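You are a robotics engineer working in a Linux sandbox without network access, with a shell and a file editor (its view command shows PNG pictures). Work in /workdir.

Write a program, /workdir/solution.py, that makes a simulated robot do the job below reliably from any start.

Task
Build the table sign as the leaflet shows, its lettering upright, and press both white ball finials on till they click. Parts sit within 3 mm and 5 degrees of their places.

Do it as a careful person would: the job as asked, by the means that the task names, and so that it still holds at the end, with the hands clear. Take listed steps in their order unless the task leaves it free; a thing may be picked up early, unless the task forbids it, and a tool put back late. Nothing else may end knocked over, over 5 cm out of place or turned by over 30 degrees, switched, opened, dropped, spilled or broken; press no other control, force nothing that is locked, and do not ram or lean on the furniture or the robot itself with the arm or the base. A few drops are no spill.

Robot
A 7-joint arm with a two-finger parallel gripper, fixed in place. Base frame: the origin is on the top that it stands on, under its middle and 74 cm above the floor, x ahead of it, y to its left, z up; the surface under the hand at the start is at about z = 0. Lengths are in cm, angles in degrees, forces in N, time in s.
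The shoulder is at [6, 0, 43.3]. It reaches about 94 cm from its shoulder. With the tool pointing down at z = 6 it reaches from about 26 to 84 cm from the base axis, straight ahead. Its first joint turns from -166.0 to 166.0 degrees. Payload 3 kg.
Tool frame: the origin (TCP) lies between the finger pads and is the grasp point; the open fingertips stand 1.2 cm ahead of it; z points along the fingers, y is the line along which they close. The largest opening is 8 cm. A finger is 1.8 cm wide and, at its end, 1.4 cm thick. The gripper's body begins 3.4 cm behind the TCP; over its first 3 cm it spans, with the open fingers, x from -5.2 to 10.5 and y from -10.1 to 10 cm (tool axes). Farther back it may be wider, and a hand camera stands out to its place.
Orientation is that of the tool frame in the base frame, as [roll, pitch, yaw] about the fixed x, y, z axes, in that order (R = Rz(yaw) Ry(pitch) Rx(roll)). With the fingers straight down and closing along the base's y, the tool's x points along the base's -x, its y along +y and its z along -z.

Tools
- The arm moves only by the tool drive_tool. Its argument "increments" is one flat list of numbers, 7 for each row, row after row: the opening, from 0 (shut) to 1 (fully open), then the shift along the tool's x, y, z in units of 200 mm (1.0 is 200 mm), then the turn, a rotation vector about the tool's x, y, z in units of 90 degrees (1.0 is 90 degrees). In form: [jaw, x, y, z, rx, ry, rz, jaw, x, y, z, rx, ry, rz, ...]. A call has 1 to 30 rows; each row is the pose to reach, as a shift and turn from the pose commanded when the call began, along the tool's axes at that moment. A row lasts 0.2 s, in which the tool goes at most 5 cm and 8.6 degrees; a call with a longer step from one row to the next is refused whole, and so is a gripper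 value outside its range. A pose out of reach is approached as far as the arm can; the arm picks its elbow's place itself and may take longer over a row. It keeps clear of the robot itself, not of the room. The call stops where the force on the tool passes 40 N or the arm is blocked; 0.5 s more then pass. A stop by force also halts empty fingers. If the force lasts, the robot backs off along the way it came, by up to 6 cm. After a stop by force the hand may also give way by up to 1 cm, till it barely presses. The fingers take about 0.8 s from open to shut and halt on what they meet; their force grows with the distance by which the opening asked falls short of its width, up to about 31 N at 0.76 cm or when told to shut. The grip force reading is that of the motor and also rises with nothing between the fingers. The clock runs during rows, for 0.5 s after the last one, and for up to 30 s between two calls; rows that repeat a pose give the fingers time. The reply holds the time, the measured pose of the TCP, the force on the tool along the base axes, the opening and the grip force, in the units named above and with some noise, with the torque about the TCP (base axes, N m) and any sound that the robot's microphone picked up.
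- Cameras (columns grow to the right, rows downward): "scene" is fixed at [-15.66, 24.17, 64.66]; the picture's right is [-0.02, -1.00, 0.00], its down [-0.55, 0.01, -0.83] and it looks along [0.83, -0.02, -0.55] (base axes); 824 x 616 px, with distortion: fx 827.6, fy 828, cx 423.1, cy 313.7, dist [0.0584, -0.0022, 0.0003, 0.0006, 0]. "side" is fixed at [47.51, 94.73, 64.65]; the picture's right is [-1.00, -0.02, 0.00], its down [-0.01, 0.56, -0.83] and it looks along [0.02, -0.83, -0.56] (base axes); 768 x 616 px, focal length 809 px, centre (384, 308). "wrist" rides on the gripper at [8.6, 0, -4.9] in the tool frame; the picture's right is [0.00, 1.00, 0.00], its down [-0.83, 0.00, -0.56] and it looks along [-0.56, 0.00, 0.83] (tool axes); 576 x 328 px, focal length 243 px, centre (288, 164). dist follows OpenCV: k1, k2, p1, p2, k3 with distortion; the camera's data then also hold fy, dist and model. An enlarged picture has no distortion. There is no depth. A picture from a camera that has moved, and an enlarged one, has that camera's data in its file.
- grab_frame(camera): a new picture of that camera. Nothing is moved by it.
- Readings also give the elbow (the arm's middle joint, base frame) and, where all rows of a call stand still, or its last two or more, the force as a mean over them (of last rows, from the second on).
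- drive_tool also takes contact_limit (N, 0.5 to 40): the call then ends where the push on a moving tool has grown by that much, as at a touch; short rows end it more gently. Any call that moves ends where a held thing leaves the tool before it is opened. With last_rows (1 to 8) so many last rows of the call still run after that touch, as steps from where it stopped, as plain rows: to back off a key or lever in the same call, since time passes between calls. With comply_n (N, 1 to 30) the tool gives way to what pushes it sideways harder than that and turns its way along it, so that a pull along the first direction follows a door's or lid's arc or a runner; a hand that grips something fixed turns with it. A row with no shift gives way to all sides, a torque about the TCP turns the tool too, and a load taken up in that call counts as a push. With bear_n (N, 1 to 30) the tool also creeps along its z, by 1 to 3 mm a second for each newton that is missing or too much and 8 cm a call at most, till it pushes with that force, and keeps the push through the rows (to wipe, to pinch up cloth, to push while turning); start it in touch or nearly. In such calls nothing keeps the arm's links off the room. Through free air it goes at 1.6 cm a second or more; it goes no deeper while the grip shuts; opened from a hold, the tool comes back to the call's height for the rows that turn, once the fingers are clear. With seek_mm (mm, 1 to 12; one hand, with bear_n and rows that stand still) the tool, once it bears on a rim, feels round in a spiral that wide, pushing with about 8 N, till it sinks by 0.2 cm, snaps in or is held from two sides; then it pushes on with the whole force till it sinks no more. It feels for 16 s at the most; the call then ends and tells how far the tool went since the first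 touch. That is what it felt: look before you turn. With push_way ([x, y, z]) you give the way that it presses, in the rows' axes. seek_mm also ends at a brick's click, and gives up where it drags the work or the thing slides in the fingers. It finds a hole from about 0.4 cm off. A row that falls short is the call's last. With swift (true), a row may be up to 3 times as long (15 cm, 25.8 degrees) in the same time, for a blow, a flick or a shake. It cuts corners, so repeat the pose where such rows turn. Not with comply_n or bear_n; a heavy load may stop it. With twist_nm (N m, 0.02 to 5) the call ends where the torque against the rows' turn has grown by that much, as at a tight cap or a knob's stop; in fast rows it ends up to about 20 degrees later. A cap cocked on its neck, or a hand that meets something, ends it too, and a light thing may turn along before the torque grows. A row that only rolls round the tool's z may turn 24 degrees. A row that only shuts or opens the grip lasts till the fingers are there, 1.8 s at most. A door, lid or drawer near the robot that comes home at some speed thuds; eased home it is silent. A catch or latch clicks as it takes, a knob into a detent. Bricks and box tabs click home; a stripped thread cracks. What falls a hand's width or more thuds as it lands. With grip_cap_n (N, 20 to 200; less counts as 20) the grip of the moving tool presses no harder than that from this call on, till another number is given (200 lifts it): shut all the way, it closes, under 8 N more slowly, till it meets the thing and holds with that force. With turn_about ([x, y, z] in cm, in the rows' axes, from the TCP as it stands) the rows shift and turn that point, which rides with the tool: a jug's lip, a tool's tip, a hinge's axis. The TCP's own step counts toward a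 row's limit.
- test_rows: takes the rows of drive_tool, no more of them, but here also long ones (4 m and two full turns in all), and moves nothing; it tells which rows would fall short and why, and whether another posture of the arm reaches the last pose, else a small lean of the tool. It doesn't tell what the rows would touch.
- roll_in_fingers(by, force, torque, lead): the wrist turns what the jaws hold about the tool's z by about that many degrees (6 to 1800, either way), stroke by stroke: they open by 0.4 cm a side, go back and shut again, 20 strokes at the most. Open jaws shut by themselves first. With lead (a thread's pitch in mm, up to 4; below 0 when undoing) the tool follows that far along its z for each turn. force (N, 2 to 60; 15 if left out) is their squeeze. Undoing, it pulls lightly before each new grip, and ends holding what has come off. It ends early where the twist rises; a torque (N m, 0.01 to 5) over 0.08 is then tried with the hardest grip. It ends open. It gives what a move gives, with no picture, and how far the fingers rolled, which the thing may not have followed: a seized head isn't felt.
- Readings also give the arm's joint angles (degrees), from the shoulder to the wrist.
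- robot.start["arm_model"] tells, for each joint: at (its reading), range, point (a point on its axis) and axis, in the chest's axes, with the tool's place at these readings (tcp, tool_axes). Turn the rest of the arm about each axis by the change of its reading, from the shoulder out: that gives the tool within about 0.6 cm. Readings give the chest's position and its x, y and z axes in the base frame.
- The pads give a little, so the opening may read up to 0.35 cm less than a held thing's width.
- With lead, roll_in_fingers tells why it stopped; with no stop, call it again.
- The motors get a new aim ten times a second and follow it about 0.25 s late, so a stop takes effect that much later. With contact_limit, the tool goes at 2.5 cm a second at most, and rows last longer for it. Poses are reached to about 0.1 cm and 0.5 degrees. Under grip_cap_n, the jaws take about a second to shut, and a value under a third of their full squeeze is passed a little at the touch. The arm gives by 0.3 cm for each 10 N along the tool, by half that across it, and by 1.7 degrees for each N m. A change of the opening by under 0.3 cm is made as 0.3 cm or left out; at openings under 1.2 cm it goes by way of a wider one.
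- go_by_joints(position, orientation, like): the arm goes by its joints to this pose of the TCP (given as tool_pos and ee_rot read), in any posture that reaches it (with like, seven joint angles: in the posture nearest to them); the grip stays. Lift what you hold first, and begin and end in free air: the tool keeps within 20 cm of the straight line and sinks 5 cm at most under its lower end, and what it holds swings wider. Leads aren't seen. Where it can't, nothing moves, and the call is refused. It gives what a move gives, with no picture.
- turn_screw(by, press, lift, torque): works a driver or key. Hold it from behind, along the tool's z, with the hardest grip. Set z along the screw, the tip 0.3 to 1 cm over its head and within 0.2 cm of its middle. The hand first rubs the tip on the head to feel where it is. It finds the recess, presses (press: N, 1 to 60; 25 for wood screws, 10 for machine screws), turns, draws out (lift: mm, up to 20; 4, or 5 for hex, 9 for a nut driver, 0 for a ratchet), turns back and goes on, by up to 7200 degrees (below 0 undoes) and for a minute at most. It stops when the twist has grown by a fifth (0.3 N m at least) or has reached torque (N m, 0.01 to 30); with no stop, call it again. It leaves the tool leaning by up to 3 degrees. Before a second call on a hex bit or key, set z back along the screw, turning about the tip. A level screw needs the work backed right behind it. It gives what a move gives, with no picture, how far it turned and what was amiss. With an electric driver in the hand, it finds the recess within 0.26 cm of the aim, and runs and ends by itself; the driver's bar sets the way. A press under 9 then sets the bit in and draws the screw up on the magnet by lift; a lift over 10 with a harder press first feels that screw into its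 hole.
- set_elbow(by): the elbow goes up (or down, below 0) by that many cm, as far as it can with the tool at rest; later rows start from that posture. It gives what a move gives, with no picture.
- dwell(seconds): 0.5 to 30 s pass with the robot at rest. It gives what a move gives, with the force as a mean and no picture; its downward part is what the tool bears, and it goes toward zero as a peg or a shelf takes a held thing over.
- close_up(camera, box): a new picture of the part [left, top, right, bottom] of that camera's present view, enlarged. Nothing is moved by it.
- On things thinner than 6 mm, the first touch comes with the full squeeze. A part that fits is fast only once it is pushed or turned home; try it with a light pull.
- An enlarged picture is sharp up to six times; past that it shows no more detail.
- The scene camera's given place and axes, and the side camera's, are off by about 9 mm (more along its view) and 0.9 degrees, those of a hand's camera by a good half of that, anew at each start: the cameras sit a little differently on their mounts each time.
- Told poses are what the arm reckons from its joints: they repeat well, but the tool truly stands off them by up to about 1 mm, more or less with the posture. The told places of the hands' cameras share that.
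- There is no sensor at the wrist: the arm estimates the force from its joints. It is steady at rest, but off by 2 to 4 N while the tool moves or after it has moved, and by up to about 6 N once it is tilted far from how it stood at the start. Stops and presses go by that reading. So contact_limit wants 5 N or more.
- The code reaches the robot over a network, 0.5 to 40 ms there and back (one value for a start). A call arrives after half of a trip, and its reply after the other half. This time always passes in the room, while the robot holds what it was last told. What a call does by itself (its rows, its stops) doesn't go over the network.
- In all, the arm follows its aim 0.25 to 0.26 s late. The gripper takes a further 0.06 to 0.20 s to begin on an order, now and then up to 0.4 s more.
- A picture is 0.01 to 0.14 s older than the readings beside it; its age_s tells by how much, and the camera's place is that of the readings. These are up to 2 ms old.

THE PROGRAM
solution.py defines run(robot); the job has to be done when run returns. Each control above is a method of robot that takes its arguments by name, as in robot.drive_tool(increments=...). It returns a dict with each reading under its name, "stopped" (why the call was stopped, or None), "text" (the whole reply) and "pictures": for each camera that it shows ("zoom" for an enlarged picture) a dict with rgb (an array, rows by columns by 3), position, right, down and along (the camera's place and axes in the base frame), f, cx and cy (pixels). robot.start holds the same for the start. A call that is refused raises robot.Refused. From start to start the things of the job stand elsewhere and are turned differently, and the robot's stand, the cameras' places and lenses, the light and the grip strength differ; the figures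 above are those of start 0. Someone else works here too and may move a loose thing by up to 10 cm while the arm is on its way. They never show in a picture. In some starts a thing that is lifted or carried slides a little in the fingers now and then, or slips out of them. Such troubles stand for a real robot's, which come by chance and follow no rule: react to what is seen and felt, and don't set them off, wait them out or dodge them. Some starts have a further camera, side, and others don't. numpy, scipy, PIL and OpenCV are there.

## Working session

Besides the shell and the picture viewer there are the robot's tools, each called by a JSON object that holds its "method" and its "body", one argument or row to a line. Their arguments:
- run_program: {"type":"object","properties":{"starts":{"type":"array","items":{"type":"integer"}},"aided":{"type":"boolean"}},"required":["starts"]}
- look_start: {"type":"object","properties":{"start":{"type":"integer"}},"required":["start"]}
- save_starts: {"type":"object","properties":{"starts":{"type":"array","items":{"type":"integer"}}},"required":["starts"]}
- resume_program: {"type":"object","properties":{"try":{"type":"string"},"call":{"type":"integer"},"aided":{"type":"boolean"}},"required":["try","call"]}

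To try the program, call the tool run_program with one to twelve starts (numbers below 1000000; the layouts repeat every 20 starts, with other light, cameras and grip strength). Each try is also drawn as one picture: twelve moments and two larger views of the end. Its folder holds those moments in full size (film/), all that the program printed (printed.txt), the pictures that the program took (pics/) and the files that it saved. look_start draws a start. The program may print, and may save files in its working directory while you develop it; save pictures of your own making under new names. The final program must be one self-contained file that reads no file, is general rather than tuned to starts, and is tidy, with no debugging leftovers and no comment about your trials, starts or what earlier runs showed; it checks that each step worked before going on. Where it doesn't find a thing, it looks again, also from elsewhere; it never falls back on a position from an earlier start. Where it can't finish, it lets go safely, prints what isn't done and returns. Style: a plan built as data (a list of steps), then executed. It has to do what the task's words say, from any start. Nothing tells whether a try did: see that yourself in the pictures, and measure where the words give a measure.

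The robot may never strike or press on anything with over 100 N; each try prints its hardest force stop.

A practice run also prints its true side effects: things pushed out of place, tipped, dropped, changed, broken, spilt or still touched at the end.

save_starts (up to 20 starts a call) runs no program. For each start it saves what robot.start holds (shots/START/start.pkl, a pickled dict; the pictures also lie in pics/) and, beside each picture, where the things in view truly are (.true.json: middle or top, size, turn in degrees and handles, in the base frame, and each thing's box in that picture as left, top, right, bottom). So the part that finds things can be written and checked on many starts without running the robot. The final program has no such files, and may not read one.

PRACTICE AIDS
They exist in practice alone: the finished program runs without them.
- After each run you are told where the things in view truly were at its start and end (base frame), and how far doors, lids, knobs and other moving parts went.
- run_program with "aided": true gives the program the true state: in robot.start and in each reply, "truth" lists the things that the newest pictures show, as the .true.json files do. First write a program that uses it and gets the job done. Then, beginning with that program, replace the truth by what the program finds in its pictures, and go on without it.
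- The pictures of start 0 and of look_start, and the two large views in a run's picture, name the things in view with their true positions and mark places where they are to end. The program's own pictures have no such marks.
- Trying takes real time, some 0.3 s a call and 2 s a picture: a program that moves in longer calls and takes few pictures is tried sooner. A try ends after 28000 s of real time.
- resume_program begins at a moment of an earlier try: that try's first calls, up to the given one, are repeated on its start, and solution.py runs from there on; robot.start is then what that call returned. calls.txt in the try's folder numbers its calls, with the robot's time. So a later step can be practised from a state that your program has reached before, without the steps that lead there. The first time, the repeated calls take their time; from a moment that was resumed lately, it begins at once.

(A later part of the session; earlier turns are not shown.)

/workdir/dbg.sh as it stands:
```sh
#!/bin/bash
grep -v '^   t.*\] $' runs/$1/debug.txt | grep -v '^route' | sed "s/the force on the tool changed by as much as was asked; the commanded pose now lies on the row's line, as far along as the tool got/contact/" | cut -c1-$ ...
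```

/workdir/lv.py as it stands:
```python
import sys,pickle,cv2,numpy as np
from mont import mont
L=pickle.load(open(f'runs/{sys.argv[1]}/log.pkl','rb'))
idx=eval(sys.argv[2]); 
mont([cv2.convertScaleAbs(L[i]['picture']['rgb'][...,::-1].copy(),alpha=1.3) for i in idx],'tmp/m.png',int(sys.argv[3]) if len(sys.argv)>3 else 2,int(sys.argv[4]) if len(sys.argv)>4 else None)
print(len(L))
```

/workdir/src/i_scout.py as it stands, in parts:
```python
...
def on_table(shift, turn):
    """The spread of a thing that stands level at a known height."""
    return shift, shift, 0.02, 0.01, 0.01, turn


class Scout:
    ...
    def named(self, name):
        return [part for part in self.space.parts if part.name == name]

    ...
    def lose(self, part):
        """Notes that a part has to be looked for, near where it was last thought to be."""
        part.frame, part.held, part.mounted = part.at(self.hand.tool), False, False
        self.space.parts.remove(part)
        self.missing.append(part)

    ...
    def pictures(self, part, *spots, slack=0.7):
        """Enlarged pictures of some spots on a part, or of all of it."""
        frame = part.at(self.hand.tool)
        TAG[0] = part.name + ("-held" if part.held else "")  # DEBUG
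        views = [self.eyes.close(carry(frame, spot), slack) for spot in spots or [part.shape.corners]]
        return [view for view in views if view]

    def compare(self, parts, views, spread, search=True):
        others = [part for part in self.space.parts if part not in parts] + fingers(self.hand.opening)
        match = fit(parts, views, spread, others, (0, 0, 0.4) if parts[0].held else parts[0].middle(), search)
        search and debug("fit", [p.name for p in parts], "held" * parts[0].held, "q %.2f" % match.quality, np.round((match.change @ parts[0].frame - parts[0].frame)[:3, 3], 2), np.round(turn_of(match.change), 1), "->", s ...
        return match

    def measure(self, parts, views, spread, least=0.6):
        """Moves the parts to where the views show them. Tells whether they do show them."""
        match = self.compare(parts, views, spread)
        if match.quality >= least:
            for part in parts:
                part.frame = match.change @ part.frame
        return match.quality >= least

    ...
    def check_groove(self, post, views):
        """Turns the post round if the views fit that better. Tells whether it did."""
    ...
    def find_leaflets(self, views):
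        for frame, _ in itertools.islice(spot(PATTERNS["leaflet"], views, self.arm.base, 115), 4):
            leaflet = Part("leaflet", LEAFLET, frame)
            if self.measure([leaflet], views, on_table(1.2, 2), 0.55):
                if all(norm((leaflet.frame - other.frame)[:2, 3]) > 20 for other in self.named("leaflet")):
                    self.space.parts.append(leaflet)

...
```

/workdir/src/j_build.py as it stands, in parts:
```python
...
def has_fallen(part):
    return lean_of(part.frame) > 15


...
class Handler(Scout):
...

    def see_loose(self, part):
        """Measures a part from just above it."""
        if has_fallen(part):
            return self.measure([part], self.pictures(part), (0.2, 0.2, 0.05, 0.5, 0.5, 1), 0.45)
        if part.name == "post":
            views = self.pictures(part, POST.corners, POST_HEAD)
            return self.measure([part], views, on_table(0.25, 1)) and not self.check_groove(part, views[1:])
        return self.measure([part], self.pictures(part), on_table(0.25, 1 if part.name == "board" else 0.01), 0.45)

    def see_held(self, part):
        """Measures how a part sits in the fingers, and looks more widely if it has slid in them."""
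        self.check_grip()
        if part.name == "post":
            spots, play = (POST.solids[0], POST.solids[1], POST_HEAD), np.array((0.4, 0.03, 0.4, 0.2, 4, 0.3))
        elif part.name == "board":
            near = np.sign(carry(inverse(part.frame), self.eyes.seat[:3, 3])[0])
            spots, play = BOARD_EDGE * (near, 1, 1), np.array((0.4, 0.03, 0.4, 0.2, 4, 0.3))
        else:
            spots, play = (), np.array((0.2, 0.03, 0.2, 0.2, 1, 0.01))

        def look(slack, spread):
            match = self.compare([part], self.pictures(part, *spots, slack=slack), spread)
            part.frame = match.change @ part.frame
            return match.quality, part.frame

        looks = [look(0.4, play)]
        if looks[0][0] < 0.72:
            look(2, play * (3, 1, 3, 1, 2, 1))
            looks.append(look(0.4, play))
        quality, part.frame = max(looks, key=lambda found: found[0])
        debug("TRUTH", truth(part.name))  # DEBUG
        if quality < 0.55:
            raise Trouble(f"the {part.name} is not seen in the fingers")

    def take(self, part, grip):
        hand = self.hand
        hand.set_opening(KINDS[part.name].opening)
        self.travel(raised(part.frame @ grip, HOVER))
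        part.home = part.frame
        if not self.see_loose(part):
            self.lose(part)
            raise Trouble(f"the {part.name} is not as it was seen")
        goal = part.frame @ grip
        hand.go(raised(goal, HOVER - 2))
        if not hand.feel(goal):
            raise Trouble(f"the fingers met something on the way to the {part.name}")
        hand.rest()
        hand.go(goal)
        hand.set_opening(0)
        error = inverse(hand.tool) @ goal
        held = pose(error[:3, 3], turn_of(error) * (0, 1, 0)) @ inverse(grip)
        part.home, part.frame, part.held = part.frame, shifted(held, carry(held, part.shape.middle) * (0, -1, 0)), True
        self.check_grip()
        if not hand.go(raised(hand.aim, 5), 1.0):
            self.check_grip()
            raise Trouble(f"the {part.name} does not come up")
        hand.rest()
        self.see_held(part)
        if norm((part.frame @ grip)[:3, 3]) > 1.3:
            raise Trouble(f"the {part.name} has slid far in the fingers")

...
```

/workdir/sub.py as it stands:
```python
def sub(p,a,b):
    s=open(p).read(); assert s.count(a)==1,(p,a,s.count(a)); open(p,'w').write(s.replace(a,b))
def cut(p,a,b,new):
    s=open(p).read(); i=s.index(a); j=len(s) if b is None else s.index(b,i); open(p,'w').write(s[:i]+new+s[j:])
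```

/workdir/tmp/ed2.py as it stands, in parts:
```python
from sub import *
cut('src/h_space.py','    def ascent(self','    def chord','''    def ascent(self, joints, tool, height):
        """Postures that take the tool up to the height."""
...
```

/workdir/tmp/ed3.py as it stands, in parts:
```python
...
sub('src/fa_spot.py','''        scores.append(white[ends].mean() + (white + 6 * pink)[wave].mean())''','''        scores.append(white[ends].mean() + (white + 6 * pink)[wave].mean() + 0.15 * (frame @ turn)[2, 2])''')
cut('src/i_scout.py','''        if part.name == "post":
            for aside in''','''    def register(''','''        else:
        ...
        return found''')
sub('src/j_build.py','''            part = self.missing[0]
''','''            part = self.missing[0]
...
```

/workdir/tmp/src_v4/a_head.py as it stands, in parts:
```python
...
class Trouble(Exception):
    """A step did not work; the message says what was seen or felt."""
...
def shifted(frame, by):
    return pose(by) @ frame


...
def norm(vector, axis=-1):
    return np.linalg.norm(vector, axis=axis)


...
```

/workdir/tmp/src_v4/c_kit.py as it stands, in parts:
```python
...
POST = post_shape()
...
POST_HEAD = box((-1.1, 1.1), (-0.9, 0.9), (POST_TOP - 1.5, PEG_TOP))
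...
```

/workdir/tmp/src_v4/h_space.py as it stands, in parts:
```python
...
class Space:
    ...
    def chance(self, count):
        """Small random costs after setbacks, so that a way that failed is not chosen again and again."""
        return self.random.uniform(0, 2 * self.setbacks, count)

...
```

{"method": "run_program", "body": {
  "starts": [200,201,202,203,204,205,206,207,208,209,210,211]
}}

```text
start 200: the program ran to its end; ended at 434 s after 289 calls; force stops 0; side effects: none; picture: runs/028_start200/film.png
truly, at the start (base frame, cm): terrazzo sign foot middle [52.2, 25.7, 1.6], turned 105.0 degrees; grooved post middle [69.2, 40.4, 8.0], turned -45.0 degrees; grooved post middle [73.7, 35.9, 8.0], turned -45.0 degrees; treats chalkboard middle [52.7, 6.7, 7.2], turned -135.0 degrees; white ball finial middle [39.9, 17.5, 1.1], turned 147.0 degrees; white ball finial middle [67.5, 28.8, 1.1], turned 121.0 degrees; leaflet middle [77.7, 8.7, 13.3], turned -132.0 degrees; yellow letter block middle [26.9, 0.7, 1.5], turned -45.0 degrees; pink letter block middle [31.3, -4.5, 1.5], turned -135.0 degrees; purple letter block middle [22.8, -4.1, 1.5], turned -135.0 degrees; red letter block middle [27.4, -9.0, 1.5], turned 45.0 degrees
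truly, at the end (base frame, cm): terrazzo sign foot middle [52.2, 25.7, 1.6], turned 105.0 degrees; grooved post middle [53.9, 19.3, 8.7], turned -76.0 degrees; grooved post middle [50.6, 32.2, 8.7], turned 105.0 degrees; treats chalkboard middle [52.3, 25.8, 9.2], turned -75.0 degrees; white ball finial middle [54.0, 18.8, 16.1], turned -172.0 degrees; white ball finial middle [50.4, 32.7, 16.1], turned -162.0 degrees; leaflet middle [77.7, 8.7, 13.3], turned -132.0 degrees
The sign is built.

start 201: the program ran to its end; ended at 467 s after 318 calls; force stops 0; side effects: none; picture: runs/028_start201/film.png
truly, at the start (base frame, cm): terrazzo sign foot middle [54.4, 24.3, 1.6], turned 127.0 degrees; grooved post middle [62.1, 40.4, 8.0], turned -45.0 degrees; grooved post middle [66.6, 35.9, 8.0], turned -45.0 degrees; treats chalkboard middle [45.6, 6.7, 7.2], turned -135.0 degrees; white ball finial middle [45.1, 19.5, 1.1], turned -17.0 degrees; white ball finial middle [33.4, 29.9, 1.1], turned -69.0 degrees; leaflet middle [74.9, 8.2, 13.3], turned -139.0 degrees
truly, at the end (base frame, cm): terrazzo sign foot middle [54.4, 24.3, 1.6], turned 127.0 degrees; grooved post middle [58.5, 19.0, 8.7], turned -53.0 degrees; grooved post middle [50.4, 29.6, 8.7], turned 126.0 degrees; treats chalkboard middle [54.5, 24.3, 9.2], turned -52.0 degrees; white ball finial middle [58.8, 18.6, 16.1], turned 111.0 degrees; white ball finial middle [50.1, 30.0, 16.1], turned 173.0 degrees; leaflet middle [74.9, 8.2, 13.3], turned -139.0 degrees
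The sign is built.

start 202: the program ran to its end; ended at 528 s after 360 calls; force stops 0; side effects: none; picture: runs/028_start202/film.png
truly, at the start (base frame, cm): terrazzo sign foot middle [42.1, -17.1, 1.6], turned -22.0 degrees; grooved post middle [57.5, -20.3, 8.0], turned -90.0 degrees; grooved post middle [57.5, -26.7, 8.0], turned -90.0 degrees; treats chalkboard middle [22.0, -32.5, 7.2], turned 180.0 degrees; white ball finial middle [10.9, -29.5, 1.1], turned 143.0 degrees; white ball finial middle [26.5, -10.5, 1.1], turned 149.0 degrees; leaflet middle [54.9, -50.4, 13.3], turned -170.0 degrees
truly, at the end (base frame, cm): terrazzo sign foot middle [42.1, -17.1, 1.6], turned -22.0 degrees; grooved post middle [35.9, -14.6, 8.7], turned 158.0 degrees; grooved post middle [48.2, -19.6, 8.7], turned -23.0 degrees; treats chalkboard middle [42.2, -17.1, 9.2], turned 158.0 degrees; white ball finial middle [48.7, -19.8, 16.1], turned 175.0 degrees; white ball finial middle [35.5, -14.4, 16.1], turned -81.0 degrees; leaflet middle [54.9, -50.4, 13.3], turned -170.0 degrees
Setback while trying to put the second finial on: there is no free way for the arm.
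Setback while trying to put the second finial on: there is no free way for the arm.
The sign is built.

start 203: the program ran to its end; ended at 436 s after 296 calls; force stops 0; side effects: none; picture: runs/028_start203/film.png
truly, at the start (base frame, cm): terrazzo sign foot middle [30.7, 64.5, 1.6], turned 93.0 degrees; grooved post middle [15.3, 67.5, 8.0], turned 0.0 degrees; grooved post middle [21.7, 67.5, 8.0], turned 0.0 degrees; treats chalkboard middle [27.5, 32.0, 7.2], turned -90.0 degrees; white ball finial middle [14.3, 40.9, 1.1], turned -5.0 degrees; white ball finial middle [22.1, 47.6, 1.1], turned -110.0 degrees; pink letter block middle [20.3, 9.0, 1.5], turned -90.0 degrees; red letter block middle [20.7, 3.0, 1.5], turned 90.0 degrees; leaflet middle [49.3, 66.7, 13.3], turned -92.0 degrees
truly, at the end (base frame, cm): terrazzo sign foot middle [30.7, 64.5, 1.6], turned 93.0 degrees; grooved post middle [31.1, 57.8, 8.7], turned -86.0 degrees; grooved post middle [30.3, 71.2, 8.7], turned 92.0 degrees; treats chalkboard middle [30.7, 64.5, 9.2], turned -87.0 degrees; white ball finial middle [30.3, 71.7, 16.1], turned 152.0 degrees; white ball finial middle [31.1, 57.3, 16.1], turned -103.0 degrees; leaflet middle [49.3, 66.7, 13.3], turned -92.0 degrees
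The sign is built.

start 204: the program ran to its end; ended at 427 s after 290 calls; force stops 0; side effects: none; picture: runs/028_start204/film.png
truly, at the start (base frame, cm): terrazzo sign foot middle [41.5, 29.4, 1.6], turned 120.0 degrees; grooved post middle [69.2, 40.4, 8.0], turned -45.0 degrees; grooved post middle [73.7, 35.9, 8.0], turned -45.0 degrees; treats chalkboard middle [52.7, 6.7, 7.2], turned -135.0 degrees; white ball finial middle [68.1, 33.2, 1.1], turned -8.0 degrees; white ball finial middle [44.6, 7.3, 1.1], turned -81.0 degrees; leaflet middle [84.3, 13.3, 13.3], turned -154.0 degrees; yellow letter block middle [26.9, 0.7, 1.5], turned -45.0 degrees; pink letter block middle [31.3, -4.5, 1.5], turned -135.0 degrees
truly, at the end (base frame, cm): terrazzo sign foot middle [41.5, 29.4, 1.6], turned 120.0 degrees; grooved post middle [38.2, 35.2, 8.7], turned 120.0 degrees; grooved post middle [44.8, 23.6, 8.7], turned -60.0 degrees; treats chalkboard middle [41.6, 29.4, 9.2], turned -60.0 degrees; white ball finial middle [38.0, 35.6, 16.1], turned -93.0 degrees; white ball finial middle [45.1, 23.2, 16.1], turned 74.0 degrees
The sign is built.

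start 205: the program ran to its end; ended at 559 s after 377 calls; force stops 0; side effects: none; picture: runs/028_start205/film.png
truly, at the start (base frame, cm): terrazzo sign foot middle [15.5, 56.9, 1.6], turned -144.0 degrees; grooved post middle [20.3, 77.5, 8.0], turned 0.0 degrees; grooved post middle [26.7, 77.5, 8.0], turned 0.0 degrees; treats chalkboard middle [32.5, 42.0, 7.2], turned -90.0 degrees; white ball finial middle [19.1, 69.6, 1.1], turned 70.0 degrees; white ball finial middle [24.7, 30.8, 1.1], turned -38.0 degrees; pink letter block middle [25.3, 19.0, 1.5], turned -90.0 degrees; leaflet middle [54.4, -1.0, 13.3], turned -90.0 degrees; red letter block middle [25.7, 13.0, 1.5], turned 90.0 degrees; yellow letter block middle [18.5, 19.5, 1.5], turned 0.0 degrees; purple letter block middle [19.0, 13.2, 1.5], turned -90.0 degrees
truly, at the end (base frame, cm): terrazzo sign foot middle [15.5, 56.9, 1.6], turned -144.0 degrees; grooved post middle [20.9, 60.9, 8.7], turned 35.0 degrees; grooved post middle [10.2, 53.0, 8.7], turned -142.0 degrees; treats chalkboard middle [15.5, 56.9, 9.2], turned -143.0 degrees; white ball finial middle [9.8, 52.7, 16.1], turned 51.0 degrees; white ball finial middle [21.3, 61.2, 16.1], turned -37.0 degrees; leaflet middle [50.9, 74.6, 13.3], turned -79.0 degrees
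Setback while trying to put the second finial on: the finial is not in the fingers.
The sign is built.

start 206: the program ran to its end; ended at 584 s after 389 calls; force stops 0; side effects: none; picture: runs/028_start206/film.png
truly, at the start (base frame, cm): terrazzo sign foot middle [22.5, 41.1, 1.6], turned 11.0 degrees; grooved post middle [20.3, 57.5, 8.0], turned 0.0 degrees; grooved post middle [26.7, 57.5, 8.0], turned 0.0 degrees; treats chalkboard middle [32.5, 22.0, 7.2], turned -90.0 degrees; white ball finial middle [16.8, 29.8, 1.1], turned 44.0 degrees; white ball finial middle [28.7, 31.2, 1.1], turned -136.0 degrees
truly, at the end (base frame, cm): terrazzo sign foot middle [22.5, 41.1, 1.6], turned 11.0 degrees; grooved post middle [16.0, 39.8, 8.7], turned -169.0 degrees; grooved post middle [29.0, 42.5, 8.7], turned 11.0 degrees; treats chalkboard middle [22.5, 41.1, 9.2], turned -168.0 degrees; white ball finial middle [15.5, 39.7, 16.1], turned 34.0 degrees; white ball finial middle [29.5, 42.6, 16.1], turned 54.0 degrees; leaflet middle [55.8, 56.7, 13.3], turned -90.0 degrees
The sign is built.

start 207: the program ran to its end; ended at 470 s after 307 calls; force stops 0; side effects: none; picture: runs/028_start207/film.png
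truly, at the start (base frame, cm): terrazzo sign foot middle [23.8, -61.1, 1.6], turned 30.0 degrees; grooved post middle [36.9, -65.6, 8.0], turned -135.0 degrees; grooved post middle [32.4, -70.2, 8.0], turned -135.0 degrees; treats chalkboard middle [3.2, -49.2, 7.2], turned 135.0 degrees; white ball finial middle [6.0, -28.6, 1.1], turned 75.0 degrees; white ball finial middle [32.5, -45.0, 1.1], turned 171.0 degrees; yellow letter block middle [-2.8, -23.3, 1.5], turned -135.0 degrees; pink letter block middle [-8.0, -27.8, 1.5], turned 135.0 degrees; purple letter block middle [-7.6, -19.2, 1.5], turned 135.0 degrees; red letter block middle [-12.5, -23.8, 1.5], turned -45.0 degrees
truly, at the end (base frame, cm): terrazzo sign foot middle [23.8, -61.2, 1.6], turned 30.0 degrees; grooved post middle [29.5, -57.8, 8.7], turned 30.0 degrees; grooved post middle [18.0, -64.6, 8.7], turned -150.0 degrees; treats chalkboard middle [23.7, -61.2, 9.2], turned -150.0 degrees; white ball finial middle [29.9, -57.6, 16.1], turned 45.0 degrees; white ball finial middle [17.6, -64.8, 16.1], turned -104.0 degrees; leaflet middle [6.4, -83.3, 13.3], turned 135.0 degrees
The sign is built.

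start 208: the program ran to its end; ended at 477 s after 328 calls; force stops 0; side effects: none; picture: runs/028_start208/film.png
truly, at the start (base frame, cm): terrazzo sign foot middle [35.6, 17.5, 1.6], turned 82.0 degrees; grooved post middle [51.5, 29.8, 8.0], turned -45.0 degrees; grooved post middle [56.0, 25.3, 8.0], turned -45.0 degrees; treats chalkboard middle [35.0, -3.9, 7.2], turned -135.0 degrees; white ball finial middle [34.1, -11.5, 1.1], turned -89.0 degrees; white ball finial middle [27.2, -1.5, 1.1], turned -21.0 degrees
truly, at the end (base frame, cm): terrazzo sign foot middle [35.6, 17.5, 1.6], turned 82.0 degrees; grooved post middle [34.6, 10.9, 8.7], turned -98.0 degrees; grooved post middle [36.6, 24.1, 8.7], turned 82.0 degrees; treats chalkboard middle [35.6, 17.5, 9.2], turned -98.0 degrees; white ball finial middle [36.7, 24.6, 16.1], turned 23.0 degrees; white ball finial middle [34.6, 10.4, 16.1], turned 95.0 degrees; leaflet middle [65.9, 10.0, 13.3], turned -149.0 degrees
The sign is built.

start 209: the program ran to its end; ended at 469 s after 315 calls; force stops 0; side effects: none; picture: runs/028_start209/film.png
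truly, at the start (base frame, cm): terrazzo sign foot middle [40.5, 15.8, 1.6], turned -101.0 degrees; grooved post middle [58.5, 29.8, 8.0], turned -45.0 degrees; grooved post middle [63.1, 25.3, 8.0], turned -45.0 degrees; treats chalkboard middle [42.1, -3.9, 7.2], turned -135.0 degrees; white ball finial middle [28.8, 7.5, 1.1], turned 18.0 degrees; white ball finial middle [47.9, 5.2, 1.1], turned -49.0 degrees
truly, at the end (base frame, cm): terrazzo sign foot middle [40.5, 15.9, 1.6], turned -101.0 degrees; grooved post middle [39.3, 9.3, 8.7], turned -101.0 degrees; grooved post middle [41.8, 22.4, 8.7], turned 79.0 degrees; treats chalkboard middle [40.5, 15.9, 9.2], turned -101.0 degrees; white ball finial middle [39.2, 8.8, 16.1], turned -25.0 degrees; white ball finial middle [41.9, 22.9, 16.1], turned -3.0 degrees; leaflet middle [61.6, -4.6, 13.3], turned -132.0 degrees; yellow letter block middle [16.3, -9.9, 1.5], turned -45.0 degrees; pink letter block middle [20.7, -15.1, 1.5], turned -135.0 degrees
The sign is built.

start 210: the program ran to its end; ended at 446 s after 295 calls; force stops 0; side effects: none; picture: runs/028_start210/film.png
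truly, at the start (base frame, cm): terrazzo sign foot middle [10.1, 40.0, 1.6], turned 2.0 degrees; grooved post middle [15.3, 62.5, 8.0], turned 0.0 degrees; grooved post middle [21.7, 62.5, 8.0], turned 0.0 degrees; treats chalkboard middle [27.5, 27.0, 7.2], turned -90.0 degrees; white ball finial middle [39.4, 32.0, 1.1], turned 172.0 degrees; white ball finial middle [12.3, 58.2, 1.1], turned 10.0 degrees
truly, at the end (base frame, cm): terrazzo sign foot middle [10.1, 40.0, 1.6], turned 2.0 degrees; grooved post middle [16.8, 40.2, 8.7], turned 3.0 degrees; grooved post middle [3.5, 39.8, 8.7], turned -179.0 degrees; treats chalkboard middle [10.2, 40.0, 9.2], turned -178.0 degrees; white ball finial middle [3.0, 39.8, 16.1], turned 46.0 degrees; white ball finial middle [17.3, 40.2, 16.1], turned -43.0 degrees
The sign is built.

start 211: the program ran to its end; ended at 1111 s after 638 calls; force stops 0; side effects: none; picture: runs/028_start211/film.png
truly, at the start (base frame, cm): terrazzo sign foot middle [2.3, 70.7, 1.6], turned 115.0 degrees; grooved post middle [15.3, 72.5, 8.0], turned 0.0 degrees; grooved post middle [21.7, 72.5, 8.0], turned 0.0 degrees; treats chalkboard middle [27.5, 37.0, 7.2], turned -90.0 degrees; white ball finial middle [36.7, 38.2, 1.1], turned -58.0 degrees; white ball finial middle [6.1, 44.2, 1.1], turned -39.0 degrees; yellow letter block middle [13.5, 14.5, 1.5], turned 0.0 degrees
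truly, at the end (base frame, cm): terrazzo sign foot middle [2.3, 70.7, 1.6], turned 115.0 degrees; grooved post middle [5.2, 64.7, 8.7], turned -65.0 degrees; grooved post middle [21.7, 72.5, 8.0], turned 0.0 degrees; treats chalkboard middle [27.5, 37.0, 7.2], turned -90.0 degrees; white ball finial middle [36.7, 38.2, 1.1], turned -58.0 degrees; white ball finial middle [6.1, 44.2, 1.1], turned -39.0 degrees; leaflet middle [48.8, 70.0, 13.3], turned -89.0 degrees
Setback while trying to stand the first post in the foot: the post is not as it was seen.
Setback while trying to stand the first post in the foot: the post is not as it was seen.
Setback while trying to stand the first post in the foot: the post is not as it was seen.
Setback while trying to stand the first post in the foot: the post is not as it was seen.
Setback while trying to stand the first post in the foot: the post is not as it was seen.
Setback while trying to stand the second post in the foot: the post is not as it was seen.
Setback while trying to stand the second post in the foot: the post is not as it was seen.
Setback while trying to stand the second post in the foot: the post is not as it was seen.
Setback while trying to stand the second post in the foot: the post is not as it was seen.
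Setback while trying to stand the second post in the foot: the post is not as it was seen.
Setback while trying to stand the second post in the foot: the post is not as it was seen.
Setback while trying to stand the second post in the foot: the post is not as it was seen.
Setback while trying to stand the second post in the foot: the post is not as it was seen.
Setback while trying to stand the second post in the foot: the post is not as it was seen.
Setback while trying to stand the second post in the foot: the post is not as it was seen.
Not done: stand the second post in the foot; slide the board down the grooves; put the first finial on; have the first finial click home; put the second finial on; have the second finial click home; check the finished sign.
```

```bash
cd /workdir; ls runs/028_start211; ./dbg.sh 028_start211 200 | head -60
```

```text
calls.txt
debug.txt
film
film.png
log.pkl
pics
printed.txt
solution.py
spot foot ([2.01, 71.2, 0.0], [0.0, 0.0, 116.0]) 0.81
mount q 0.9503568462002054
spot foot ([2.41, 70.4, 0.0], [0.0, 0.0, 116.0]) 0.78
fit ['foot']  q 1.00 [-0.06  0.21  0.  ] [-0.  -0.  -0.7] -> ([2.35, 70.61, 0.0], [-0.0, -0.0, 115.3]) n216 L6
spot rack ([18.41, 72.4, 0.0], [0.0, 0.0, 0.0]) 0.7
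fit ['rack', 'post', 'post']  q 0.86 [ 0.11 -0.03 -0.  ] [-0.  -0.  -0.1] -> ([18.52, 72.36, -0.0], [-0.0, -0.0, -0.1]) n549 L7
fit ['post']  q 0.83 [ 0.01  0.02 -0.  ] [-0.  -0.  -0.2] -> ([15.33, 72.39, 0.69], [-0.0, -0.0, -0.3]) n336 L7
fit ['post']  q 0.68 [ 0.01  0.02 -0.  ] [-0.  -0.  -0.2] -> ([15.34, 72.38, 0.7], [-0.0, 0.0, 179.7]) n337 L7
fit ['post']  q 0.94 [ 0.    0.02 -0.  ] [0.  0.  0.1] -> ([21.72, 72.38, 0.7], [-0.0, -0.0, 0.1]) n143 L7
fit ['post']  q 0.94 [ 0.    0.02 -0.  ] [0.  0.  0.1] -> ([21.72, 72.38, 0.7], [0.0, -0.0, -179.9]) n143 L7
spot easel ([27.61, 36.8, 0.0], [0.0, 0.0, 90.0]) 0.67
fit ['easel', 'board']  q 0.88 [-0.11  0.14  0.01] [-0.   0.   0.1] -> ([27.5, 36.94, 0.01], [-0.0, 0.0, 90.1]) n594 L8
fit ['leaflet']  q 0.98 [-0.38  0.13  0.  ] [ 0.  -0.   0.9] -> ([48.83, 69.93, 0.0], [0.0, 0.0, -89.1]) n246 L10
fit ['leaflet']  q 0.33 [-0.6   1.18 -0.  ] [0.  0.  0.1] -> ([-6.69, 77.27, -0.0], [-0.0, 0.0, -89.9]) n308 L10
fit ['leaflet']  q 0.33 [-0.59  1.23 -0.  ] [0. 0. 0.] -> ([-6.68, 82.22, -0.0], [-0.0, 0.0, -90.0]) n273 L10
fit ['leaflet']  q 0.75 [ 1.88 -2.19 -0.  ] [-0. -0. -1.] -> ([51.09, 72.5, -0.0], [-0.0, -0.0, -91.0]) n22 L10
===== find the finials 
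spot finial ([6.01, 44.25, 0.0], [0.0, 0.0, 0.0]) 0.8
fit ['finial']  q 0.82 [ 0.09 -0.09 -0.  ] [ 0. -0.  0.] -> ([6.1, 44.16, -0.0], [0.0, -0.0, 0.0]) n56 L12
spot finial ([36.76, 38.25, 0.0], [0.0, 0.0, 0.0]) 0.83
fit ['finial']  q 0.99 [-0.08 -0.07 -0.  ] [ 0. -0.  0.] -> ([36.68, 38.17, -0.0], [0.0, -0.0, 0.0]) n45 L14
===== keep the finials within reach 
room for ball ([6.1, 44.16, -0.0], [0.0, -0.0, 0.0]) 651
room for ball ([36.68, 38.17, -0.0], [0.0, -0.0, 0.0]) 479
===== stand the first post in the foot 
best grip post 3.9 ([0.0, 0.0, 12.1], [180.0, -0.0, 0.0])
fit ['post']  q 0.71 [-0.09  0.13 -0.01] [-0.  -0.   0.1] -> ([21.63, 72.49, 0.68], [-0.0, 0.0, 180.0]) n308 L16
fit ['post']  q 0.65 [ 0.   -0.   -0.01] [ 0.  0. -0.] -> ([21.63, 72.49, 0.68], [-0.0, 0.0, 180.0]) n121 L16
fit ['post']  q 0.86 [0.03 0.   0.  ] [-0.  0.  0.] -> ([21.65, 72.49, 0.69], [-0.0, -0.0, -0.0]) n123 L16
TROUBLE the post is not as it was seen  
fit ['post']  q 0.69 [-0.02  0.19 -0.11] [0.1 0.  0.8] -> ([21.7, 72.55, 0.59], [-0.0, 0.1, -179.3]) n812 L19
fit ['post']  q 0.80 [0.01 0.   0.  ] [ 0. -0.  0.] -> ([21.71, 72.55, 0.59], [-0.0, 0.1, -179.3]) n307 L19
fit ['post']  q 0.70 [-0.04 -0.02 -0.  ] [-0.  0. -0.] -> ([21.66, 72.52, 0.58], [-0.0, 0.1, -179.3]) n273 L19
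fit ['post']  q 0.73 [-0.    0.01 -0.  ] [ 0.  0. -0.] -> ([21.7, 72.55, 0.58], [-0.0, 0.1, -179.3]) n230 L19
fit ['post']  q 0.77 [-0.  0.  0.] [ 0.   0.  -0.4] -> ([21.7, 72.55, 0.59], [-0.0, 0.1, -179.7]) n812 L19
EXAMINED post q 0.77 [21.7  72.54  7.89] lean 0 [(0, 257)] 
best grip post 4.9 ([0.0, 0.0, 12.1], [-0.0, -180.0, -0.0])
fit ['post']  q 0.72 [-0.02 -0.07 -0.  ] [ 0.   0.  -0.1] -> ([21.68, 72.48, 0.58], [-0.0, 0.1, -179.8]) n331 L21
fit ['post']  q 0.61 [ 0. -0.  0.] [-0.  -0.  -0.1] -> ([21.68, 72.48, 0.59], [-0.0, 0.1, -179.9]) n124 L21
fit ['post']  q 0.96 [ 0. -0. -0.] [-0.   0.  -0.1] -> ([21.68, 72.48, 0.58], [0.1, 0.0, 0.1]) n123 L21
TROUBLE the post is not as it was seen  
BY JOINTS [  49.   43.   33.   95.  -37.   32. -160.] [  78.   37.    0.   97.    2.   26. -184.]
BY JOINTS [128.  40. -48.  96.  28.  55.  52.] [88. 30. -0. 97. -7. 51. 73.]
fit ['post']  q 0.69 [-0.   -0.09 -0.05] [-0.4  0.1 -0.3] -> ([21.7, 72.46, 0.53], [0.2, 0.5, 180.0]) n806 L24
fit ['post']  q 0.77 [ 0.02  0.04 -0.01] [ 0. -0. -0.] -> ([21.72, 72.5, 0.53], [0.2, 0.5, 180.0]) n308 L24
fit ['post']  q 0.69 [-0.02  0.02  0.01] [0. 0. 0.] -> ([21.67, 72.47, 0.54], [0.2, 0.5, 180.0]) n229 L24
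fit ['post']  q 0.79 [ 0.05  0.   -0.  ] [0. 0. 0.] -> ([21.75, 72.46, 0.53], [0.2, 0.5, 180.0]) n268 L24
fit ['post']  q 0.76 [ 0.01  0.05 -0.01] [ 0.2 -0.1  0.2] -> ([21.71, 72.5, 0.53], [-0.0, -0.1, -179.8]) n806 L24
EXAMINED post q 0.76 [21.71 72.51  7.83] lean 0 [(0, 247)] 
best grip post 5.7 ([0.0, -0.0, 12.1], [0.0, 180.0, 0.0])
fit ['post']  q 0.71 [-0.08 -0.05  0.01] [ 0.  -0.   0.1] -> ([21.62, 72.46, 0.54], [-0.0, -0.1, -179.7]) n332 L26
fit ['post']  q 0.64 [ 0.01 -0.    0.01] [ 0.  -0.  -0.1] -> ([21.63, 72.45, 0.55], [-0.0, -0.1, -179.8]) n126 L26
fit ['post']  q 0.92 [ 0.01 -0.    0.01] [ 0.  0. -0.] -> ([21.63, 72.45, 0.55], [-0.1, 0.0, 0.3]) n124 L26
TROUBLE the post is not as it was seen  
fit ['post']  q 0.70 [0.02 0.04 0.02] [ 0.2 -0.1  0.4] -> ([21.72, 72.54, 0.55], [0.1, 0.2, -179.4]) n813 L29
fit ['post']  q 0.80 [ 0.01 -0.01  0.  ] [-0. -0.  0.] -> ([21.74, 72.54, 0.56], [0.1, 0.2, -179.4]) n308 L29
fit ['post']  q 0.72 [-0.04 -0.02 -0.  ] [-0.  0. -0.] -> ([21.68, 72.53, 0.55], [0.1, 0.2, -179.4]) n275 L29
fit ['post']  q 0.72 [-0.    0.01  0.  ] [ 0.  0. -0.] -> ([21.72, 72.55, 0.55], [0.1, 0.2, -179.4]) n229 L29
fit ['post']  q 0.76 [-0.01 -0.    0.01] [-0.   0.  -0.4] -> ([21.72, 72.54, 0.56], [-0.0, 0.1, -179.8]) n813 L29
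EXAMINED post q 0.76 [21.72 72.53  7.86] lean 0 [(0, 255)] 
```

```bash
cd /workdir; awk '/===== put the second finial/{f=1} f' runs/028_start202/debug.txt | cut -c1-200 | head -60
```

```text
===== put the second finial on 
best grip finial 26.5 ([-0.0, 0.0, 1.74], [93.9, -122.4, 25.2])
   t 378.2 p [48.5, -19.79, 21.29] F [-0.6, 1.4, -0.3] w 3.58 q [-55, 20, 30, 128, -13, 55, -173] 
route level 36 lack 0.1 gap 0.1 [[-24.0, 23.0, 3.0, 163.0, -105.0, 32.0, 11.0]]
   t 380.2 p [48.5, -19.79, 28.51] F [-0.6, 2.3, -1.5] w 3.58 q [-56, 11, 32, 127, -7, 64, -177] 
   t 381.3 p [48.54, -19.78, 35.79] F [0.1, 1.9, -1.6] w 3.58 q [-56, 4, 32, 123, -3, 74, -181] 
   t 382.5 p [48.55, -19.79, 42.05] F [-0.8, 2.2, -0.1] w 3.58 q [-56, -1, 31, 118, 0, 82, -183] 
   t 383.5 p [48.55, -19.8, 42.01] F [-0.9, 2.3, -0.1] w 3.58 q [-56, -1, 31, 118, -1, 82, -183] 
   t 388.5 p [41.31, -14.05, 42.01] F [-1.2, 2.4, 0.7] w 3.58 q [-23, -23, 1, 142, 0, 70, 0] 
route level 36 lack 0.1 gap 0.1 [[-24.0, 23.0, 3.0, 163.0, -105.0, 32.0, 11.0]]
   t 390.2 p [41.31, -14.06, 42.0] F [-1.2, 2.3, 0.8] w 3.58 q [-23, -23, 1, 142, 0, 70, -1] 
   t 391.0 p [41.31, -14.06, 42.0] F [-1.1, 2.3, 0.8] w 3.58 q [-23, -23, 1, 142, 0, 70, -1] 
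route level 36 lack 0.1 gap 0.1 [[-24.0, 23.0, 3.0, 163.0, -105.0, 32.0, 11.0]]
TROUBLE there is no free way for the arm  
   t 392.4 p [41.27, -14.04, 43.07] F [-1.3, 3.2, -0.4] w 3.58 q [-23, -23, 1, 141, 0, 72, -1] 
   t 393.1 p [41.26, -14.02, 44.1] F [-1.4, 2.2, -1.2] w 3.58 q [-23, -24, 1, 140, 0, 74, -1] 
   t 393.8 p [41.36, -14.08, 45.0] F [-0.5, 2.2, 0.4] w 3.58 q [-23, -24, 1, 139, 0, 75, -1] 
   t 394.9 p [41.35, -14.07, 44.97] F [-0.5, 2.2, 0.4] w 3.58 q [-23, -24, 1, 139, 0, 75, -1] 
best grip finial 26.9 ([-0.0, 0.0, 1.74], [93.9, -122.4, 25.2])
   t 400.0 p [41.35, -14.07, 44.97] F [-0.5, 2.2, 0.4] w 3.58 q [-23, -24, 1, 139, 0, 75, -1] 
route level 36 lack 0.1 gap 0.1 [[-24.0, 23.0, 3.0, 163.0, -105.0, 32.0, 11.0]]
   t 401.7 p [41.35, -14.07, 44.97] F [-0.5, 2.3, 0.4] w 3.58 q [-23, -24, 1, 139, 0, 75, -1] 
   t 402.6 p [41.34, -14.06, 41.97] F [-0.7, 3.5, 1.2] w 3.58 q [-23, -23, 1, 142, 0, 70, 0] 
route level 36 lack 0.1 gap 0.1 [[-24.0, 23.0, 3.0, 163.0, -105.0, 32.0, 11.0]]
   t 404.2 p [41.34, -14.06, 41.98] F [-0.6, 3.5, 1.2] w 3.58 q [-23, -23, 1, 142, 0, 70, 0] 
   t 405.0 p [41.34, -14.06, 41.98] F [-0.6, 3.5, 1.3] w 3.58 q [-23, -23, 1, 142, 0, 70, 0] 
route level 36 lack 0.1 gap 0.1 [[-24.0, 23.0, 3.0, 163.0, -105.0, 32.0, 11.0]]
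TROUBLE there is no free way for the arm  
   t 406.2 p [41.29, -14.07, 43.06] F [-0.4, 2.5, 0.4] w 3.58 q [-23, -23, 1, 141, 0, 72, 0] 
   t 407.0 p [41.26, -14.05, 44.11] F [-1.0, 2.6, -0.3] w 3.58 q [-23, -24, 1, 140, 0, 74, 0] 
   t 407.7 p [41.28, -14.06, 45.03] F [-1.9, 1.7, -0.5] w 3.58 q [-23, -24, 1, 139, 0, 75, 0] 
   t 408.7 p [41.28, -14.06, 45.01] F [-1.9, 1.6, -0.4] w 3.58 q [-23, -24, 1, 139, 0, 75, 0] 
best grip finial 30.3 ([-0.0, 0.0, 1.97], [-63.3, 149.7, 17.5])
   t 413.6 p [41.28, -14.06, 45.01] F [-1.8, 1.5, -0.5] w 3.58 q [-23, -24, 1, 139, 0, 75, 0] 
route level 36 lack 0.1 gap 1.2 [[-24.0, 23.0, -2.0, 162.0, 106.0, 22.0, -178.0]]
   t 417.7 p [30.99, -13.05, 31.79] F [-0.3, 1.4, 1.0] w 3.58 q [-15, -42, -28, 173, 3, 48, -84] 
   t 418.7 p [31.0, -13.07, 31.81] F [-0.2, 1.8, 0.5] w 3.58 q [-15, -42, -28, 173, 3, 48, -84] 
route level 36 lack 0.1 gap 1.2 [[-24.0, 23.0, -2.0, 162.0, 106.0, 22.0, -178.0]]
BY JOINTS [-15. -42. -28. 173.   3.  48. -84.] [ -49.  -38.   13.  171.   35.   56. -107.]
   t 420.8 p [30.71, -13.43, 32.66] F [-0.3, 0.4, 0.1] w 3.58 q [-32, -40, -7, 172, 19, 52, -96] 
   t 422.0 p [30.93, -13.15, 31.82] F [0.0, 1.6, 2.2] w 3.58 q [-46, -38, 10, 171, 32, 55, -106] 
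   t 423.0 p [30.96, -13.1, 31.82] F [0.2, 1.3, 1.7] w 3.58 q [-46, -38, 10, 171, 32, 55, -106] 
   t 425.5 p [26.58, -10.41, 7.97] F [-1.1, 1.6, 0.8] w 3.58 q [-35, 23, 8, 161, 107, 18, -181] 
   t 426.6 p [26.6, -10.42, 7.99] F [-1.1, 1.7, 0.8] w 3.58 q [-35, 23, 8, 162, 106, 18, -181] 
   t 427.3 p [26.54, -10.64, 7.88] F [-1.6, 1.8, 0.1] w 3.58 q [-36, 23, 8, 161, 106, 18, -181] 
   t 428.3 p [26.54, -10.63, 7.89] F [-1.7, 1.9, 0.1] w 3.58 q [-36, 23, 8, 161, 106, 18, -181] 
fit ['finial']  q 0.90 [-0.02  0.01 -0.  ] [ 0. -0. -0.] -> ([26.54, -10.58, -0.0], [0.0, -0.0, 0.0]) n60 L73
   t 429.4 p [26.55, -10.63, 6.01] F [-2.3, 1.3, 0.3] w 3.58 q [-34, 28, 6, 158, 112, 19, -187] 
   t 431.5 p [26.53, -10.63, 2.0] F [-1.1, 3.6, 0.5] w 3.58 q [-32, 38, 4, 152, 119, 21, -196] 
   t 432.5 p [26.54, -10.64, 2.01] F [-1.0, 3.5, 0.6] w 3.58 q [-32, 38, 4, 152, 119, 21, -196] 
   t 433.2 p [26.55, -10.64, 2.01] F [-1.3, 3.5, 0.7] w 3.58 q [-32, 38, 4, 152, 119, 21, -196] 
   t 434.9 p [26.54, -10.64, 2.0] F [-1.1, 3.5, 0.7] w 2.18 q [-32, 38, 4, 152, 119, 21, -196] 
   t 436.5 p [26.49, -10.49, 6.96] F [0.2, 1.4, 0.0] w 2.18 q [-34, 26, 7, 160, 110, 18, -184] 
   t 437.5 p [26.5, -10.5, 6.94] F [0.2, 1.4, 0.1] w 2.18 q [-34, 26, 7, 160, 110, 18, -184] 
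fit ['finial'] held q 0.93 [0.01 0.01 0.03] [-0.  -0.2  0. ] -> ([26.47, -10.41, 4.91], [0.1, -0.2, 0.0]) n39 L74
TRUTH 
route level 36 lack 0.3 gap 0.9 [[-22.0, -3.0, -0.0, 157.0, -14.0, 44.0, -184.0]]
   t 446.0 p [35.32, -14.26, 37.97] F [-0.3, 2.8, -0.1] w 2.18 q [-37, -26, 15, 150, -3, 72, -193] 
   t 446.7 p [35.58, -14.42, 38.01] F [-0.4, 3.3, -1.1] w 2.18 q [-36, -25, 15, 149, -4, 72, -196] 
   t 447.7 p [35.57, -14.43, 38.02] F [-0.4, 3.2, -1.2] w 2.18 q [-36, -25, 15, 149, -4, 72, -195] 
```

```bash
cd /workdir; cat > tmp/ed4.py <<'EOF'
from sub import *
cut('src/j_build.py','''    def see_loose(self, part):''','''    def see_held(''','''    def see_loose(self, part):
        """Measures a part from just above it."""
        standing_post = part.name == "post" and not has_fallen(part)
        views = self.pictures(part, POST.corners, POST_HEAD) if standing_post else self.pictures(part)
        spread = (0.2, 0.2, 0.05, 0.5, 0.5, 1) if has_fallen(part) else on_table(0.25, 0.01 if part.name == "finial" else 1)
        seen = self.measure([part], views, spread, 0.6 if standing_post else 0.45)
        turned = seen and standing_post and self.check_groove(part, views[1:])
        part.home = part.frame
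        if not seen:
            self.lose(part)
            raise Trouble(f"the {part.name} is not where it was seen")
        if turned:
            raise Trouble("the post's groove faces the other way")

''')
sub('src/j_build.py','''        part.home = part.frame
        if not self.see_loose(part):
            self.lose(part)
            raise Trouble(f"the {part.name} is not as it was seen")
        goal = part.frame @ grip''','''        self.see_loose(part)
        goal = part.frame @ grip''')
sub('src/j_build.py','''        part.home, part.frame, part.held = part.frame, shifted(''','''        part.frame, part.held = shifted(''')
sub('src/h_space.py','2 * self.setbacks, count','3 * self.setbacks, count')
sub('src/i_scout.py','''            if self.measure([leaflet], views, on_table(1.2, 2), 0.55):
                if all(norm((leaflet.frame - other.frame)[:2, 3]) > 20 for other in self.named("leaflet")):
                    self.space.parts.append(leaflet)''','''            match = self.compare([leaflet], views, on_table(1.2, 2))
            leaflet.frame = match.change @ frame
            new = all(norm((leaflet.frame - other.frame)[:2, 3]) > 20 for other in self.named("leaflet"))
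            if new and match.quality >= 0.55 and match.count > 50:
                self.space.parts.append(leaflet)''')
EOF
PYTHONPATH=. python3 tmp/ed4.py; ./build.sh; python3 -c "import solution"; for d in runs/028_*; do echo $d $(grep "fit \['leaflet" $d/debug.txt | awk '{print $4"/"$(NF-1)}'); done; cat runs/028_start200/printed.txt; tail -3 runs/028_start200/calls.txt | cut -c1-200; python3 ev.py 028
```

```text
runs/028_start200 0.95/n249 0.14/n112 0.23/n324 0.26/n356
runs/028_start201 0.98/n290 0.45/n183 0.37/n55 0.47/n296
runs/028_start202 0.95/n266 0.34/n151 0.16/n313 0.23/n143
runs/028_start203 0.97/n251 0.39/n145 0.00/n0 0.31/n229
runs/028_start204 0.96/n215 0.42/n116 0.21/n279 0.24/n331
runs/028_start205 0.96/n224 0.22/n80 0.31/n142 0.16/n131
runs/028_start206 0.97/n262 0.35/n147 0.96/n112 0.33/n178
runs/028_start207 0.96/n231 0.14/n151 0.17/n237 0.16/n135
runs/028_start208 0.93/n486 0.99/n43 0.36/n341 0.29/n212
runs/028_start209 0.90/n244 0.04/n101 0.60/n224 0.24/n113
runs/028_start210 0.96/n256 0.10/n303 0.25/n376 0.27/n360
runs/028_start211 0.98/n246 0.33/n308 0.33/n273 0.75/n22
The sign is built.
287 432.0 s drive_tool
288 432.7 s drive_tool
289 433.7 s dwell
## 028_start200
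## 028_start201
## 028_start202
   TROUBLE there is no free way for the arm
   TROUBLE there is no free way for the arm
## 028_start203
   fit ['finial'] held q 0.00 [0. 0. 0.] [0. 0. 0.] -> ([14.26, 40.73, 4.96], [0.0, -0.0, -0.2]) n0 L67
   fit ['finial'] held q 0.65 [-0.49  0.    0.37] [0.  0.7 0. ] -> ([14.26, 40.19, 4.68], [0.7, -0.0, -0.2]) n22 
## 028_start204
## 028_start205
   TROUBLE the finial is not in the fingers
## 028_start206
## 028_start207
## 028_start208
## 028_start209
## 028_start210
## 028_start211
   TROUBLE the post is not as it was seen
   TROUBLE the post is not as it was seen
   TROUBLE the post is not as it was seen
   TROUBLE the post is not as it was seen
   TROUBLE the post is not as it was seen
   TROUBLE the post is not as it was seen
   TROUBLE the post is not as it was seen
   TROUBLE the post is not as it was seen
   TROUBLE the post is not as it was seen
   TROUBLE the post is not as it was seen
   TROUBLE the post is not as it was seen
   TROUBLE the post is not as it was seen
   TROUBLE the post is not as it was seen
   TROUBLE the post is not as it was seen
   TROUBLE the post is not as it was seen
```

```bash
cd /workdir; sed -i 's/match.count > 50/match.count > 30/' src/i_scout.py; ./build.sh; grep -B12 -A14 "held q 0.00" runs/028_start203/debug.txt | cut -c1-190; python3 lv.py 028_start203 "[66,67,68,69]" 2
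```

```text
   t 333.5 p [14.15, 40.78, 7.56] F [0.3, -0.8, 1.4] w 3.56 q [62, 32, 12, 141, -28, 20, -170] 
   t 334.5 p [14.15, 40.77, 7.59] F [0.4, -0.6, 1.3] w 3.56 q [62, 32, 12, 141, -28, 20, -170] 
   t 335.2 p [14.14, 40.77, 7.58] F [0.7, -0.6, 1.3] w 3.56 q [62, 32, 12, 141, -28, 20, -170] 
   t 336.2 p [14.14, 40.77, 7.58] F [0.6, -0.6, 1.6] w 3.56 q [62, 32, 12, 141, -28, 20, -170] 
fit ['finial']  q 0.97 [0.12 0.04 0.  ] [-0. -0.  0.] -> ([14.27, 40.82, 0.0], [0.0, -0.0, 0.0]) n62 L66
   t 337.3 p [14.31, 40.86, 5.59] F [0.1, -0.4, 0.8] w 3.56 q [63, 35, 10, 139, -30, 18, -169] 
   t 339.6 p [14.28, 40.87, 1.62] F [0.4, 0.2, 1.8] w 3.56 q [66, 42, 7, 135, -33, 15, -166] 
   t 340.6 p [14.28, 40.85, 1.61] F [0.1, 0.2, 1.7] w 3.56 q [66, 42, 7, 135, -33, 15, -166] 
   t 341.3 p [14.28, 40.85, 1.61] F [0.5, -0.1, 1.3] w 3.56 q [66, 42, 7, 135, -32, 15, -166] 
   t 343.0 p [14.28, 40.85, 1.6] F [0.6, -0.3, 1.4] w 2.19 q [66, 42, 7, 135, -32, 15, -166] 
   t 344.7 p [14.28, 40.75, 6.58] F [-0.6, -0.5, 0.4] w 2.19 q [63, 33, 11, 140, -29, 19, -169] 
   t 345.7 p [14.26, 40.76, 6.56] F [-0.8, -0.5, 0.7] w 2.19 q [63, 33, 11, 140, -29, 19, -169] 
fit ['finial'] held q 0.00 [0. 0. 0.] [0. 0. 0.] -> ([14.26, 40.73, 4.96], [0.0, -0.0, -0.2]) n0 L67
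fit ['finial'] held q 0.65 [-0.49  0.    0.37] [0.  0.7 0. ] -> ([14.26, 40.19, 4.68], [0.7, -0.0, -0.2]) n22 L68
fit ['finial'] held q 0.75 [-0.09 -0.04  0.06] [0.  0.2 0. ] -> ([14.22, 40.09, 4.64], [0.9, 0.0, -0.2]) n24 L69
TRUTH 
route level 20 lack -1.1 gap 3.6 [[71.0, 45.0, 0.0, 86.0, 7.0, 39.0, -28.0]]
   t 354.0 p [28.74, 69.06, 22.07] F [0.4, 0.4, -0.6] w 2.21 q [72, 42, -1, 91, 8, 39, -43] 
   t 355.3 p [30.19, 70.89, 21.85] F [2.0, 0.4, 2.1] w 2.21 q [75, 45, -5, 86, 12, 39, -31] 
   t 356.3 p [30.15, 70.9, 21.86] F [2.1, 0.6, 1.9] w 2.21 q [75, 45, -5, 86, 12, 39, -31] 
   t 357.4 p [30.18, 70.83, 21.85] F [2.3, 0.1, 1.6] w 2.21 q [75, 45, -5, 86, 12, 40, -31] 
   t 358.5 p [30.18, 70.83, 21.84] F [2.3, 0.3, 1.5] w 2.21 q [75, 45, -5, 86, 12, 40, -31] 
   t 359.2 p [30.18, 70.91, 21.87] F [-0.4, -0.2, 1.0] w 2.21 q [74, 46, -5, 85, 12, 40, -31] 
   t 360.2 p [30.21, 70.9, 21.85] F [-0.1, -0.6, 1.2] w 2.21 q [74, 46, -5, 85, 12, 40, -31] 
fit ['finial'] held q 0.71 [ 0.11  0.   -0.09] [ 0.   0.2 -0. ] -> ([30.2, 71.47, 20.01], [-0.3, -0.3, -176.5]) n22 L70
fit ['finial'] held q 0.70 [ 0.18  0.01 -0.1 ] [-0.   0.6 -0. ] -> ([30.21, 71.28, 20.08], [-0.2, -1.2, -176.5]) n19 L71
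fit ['finial'] held q 0.83 [ 0.09  0.01 -0.07] [-0.   0.2 -0. ] -> ([30.2, 71.18, 20.13], [-0.2, -1.6, -176.5]) n18 L72
80
```

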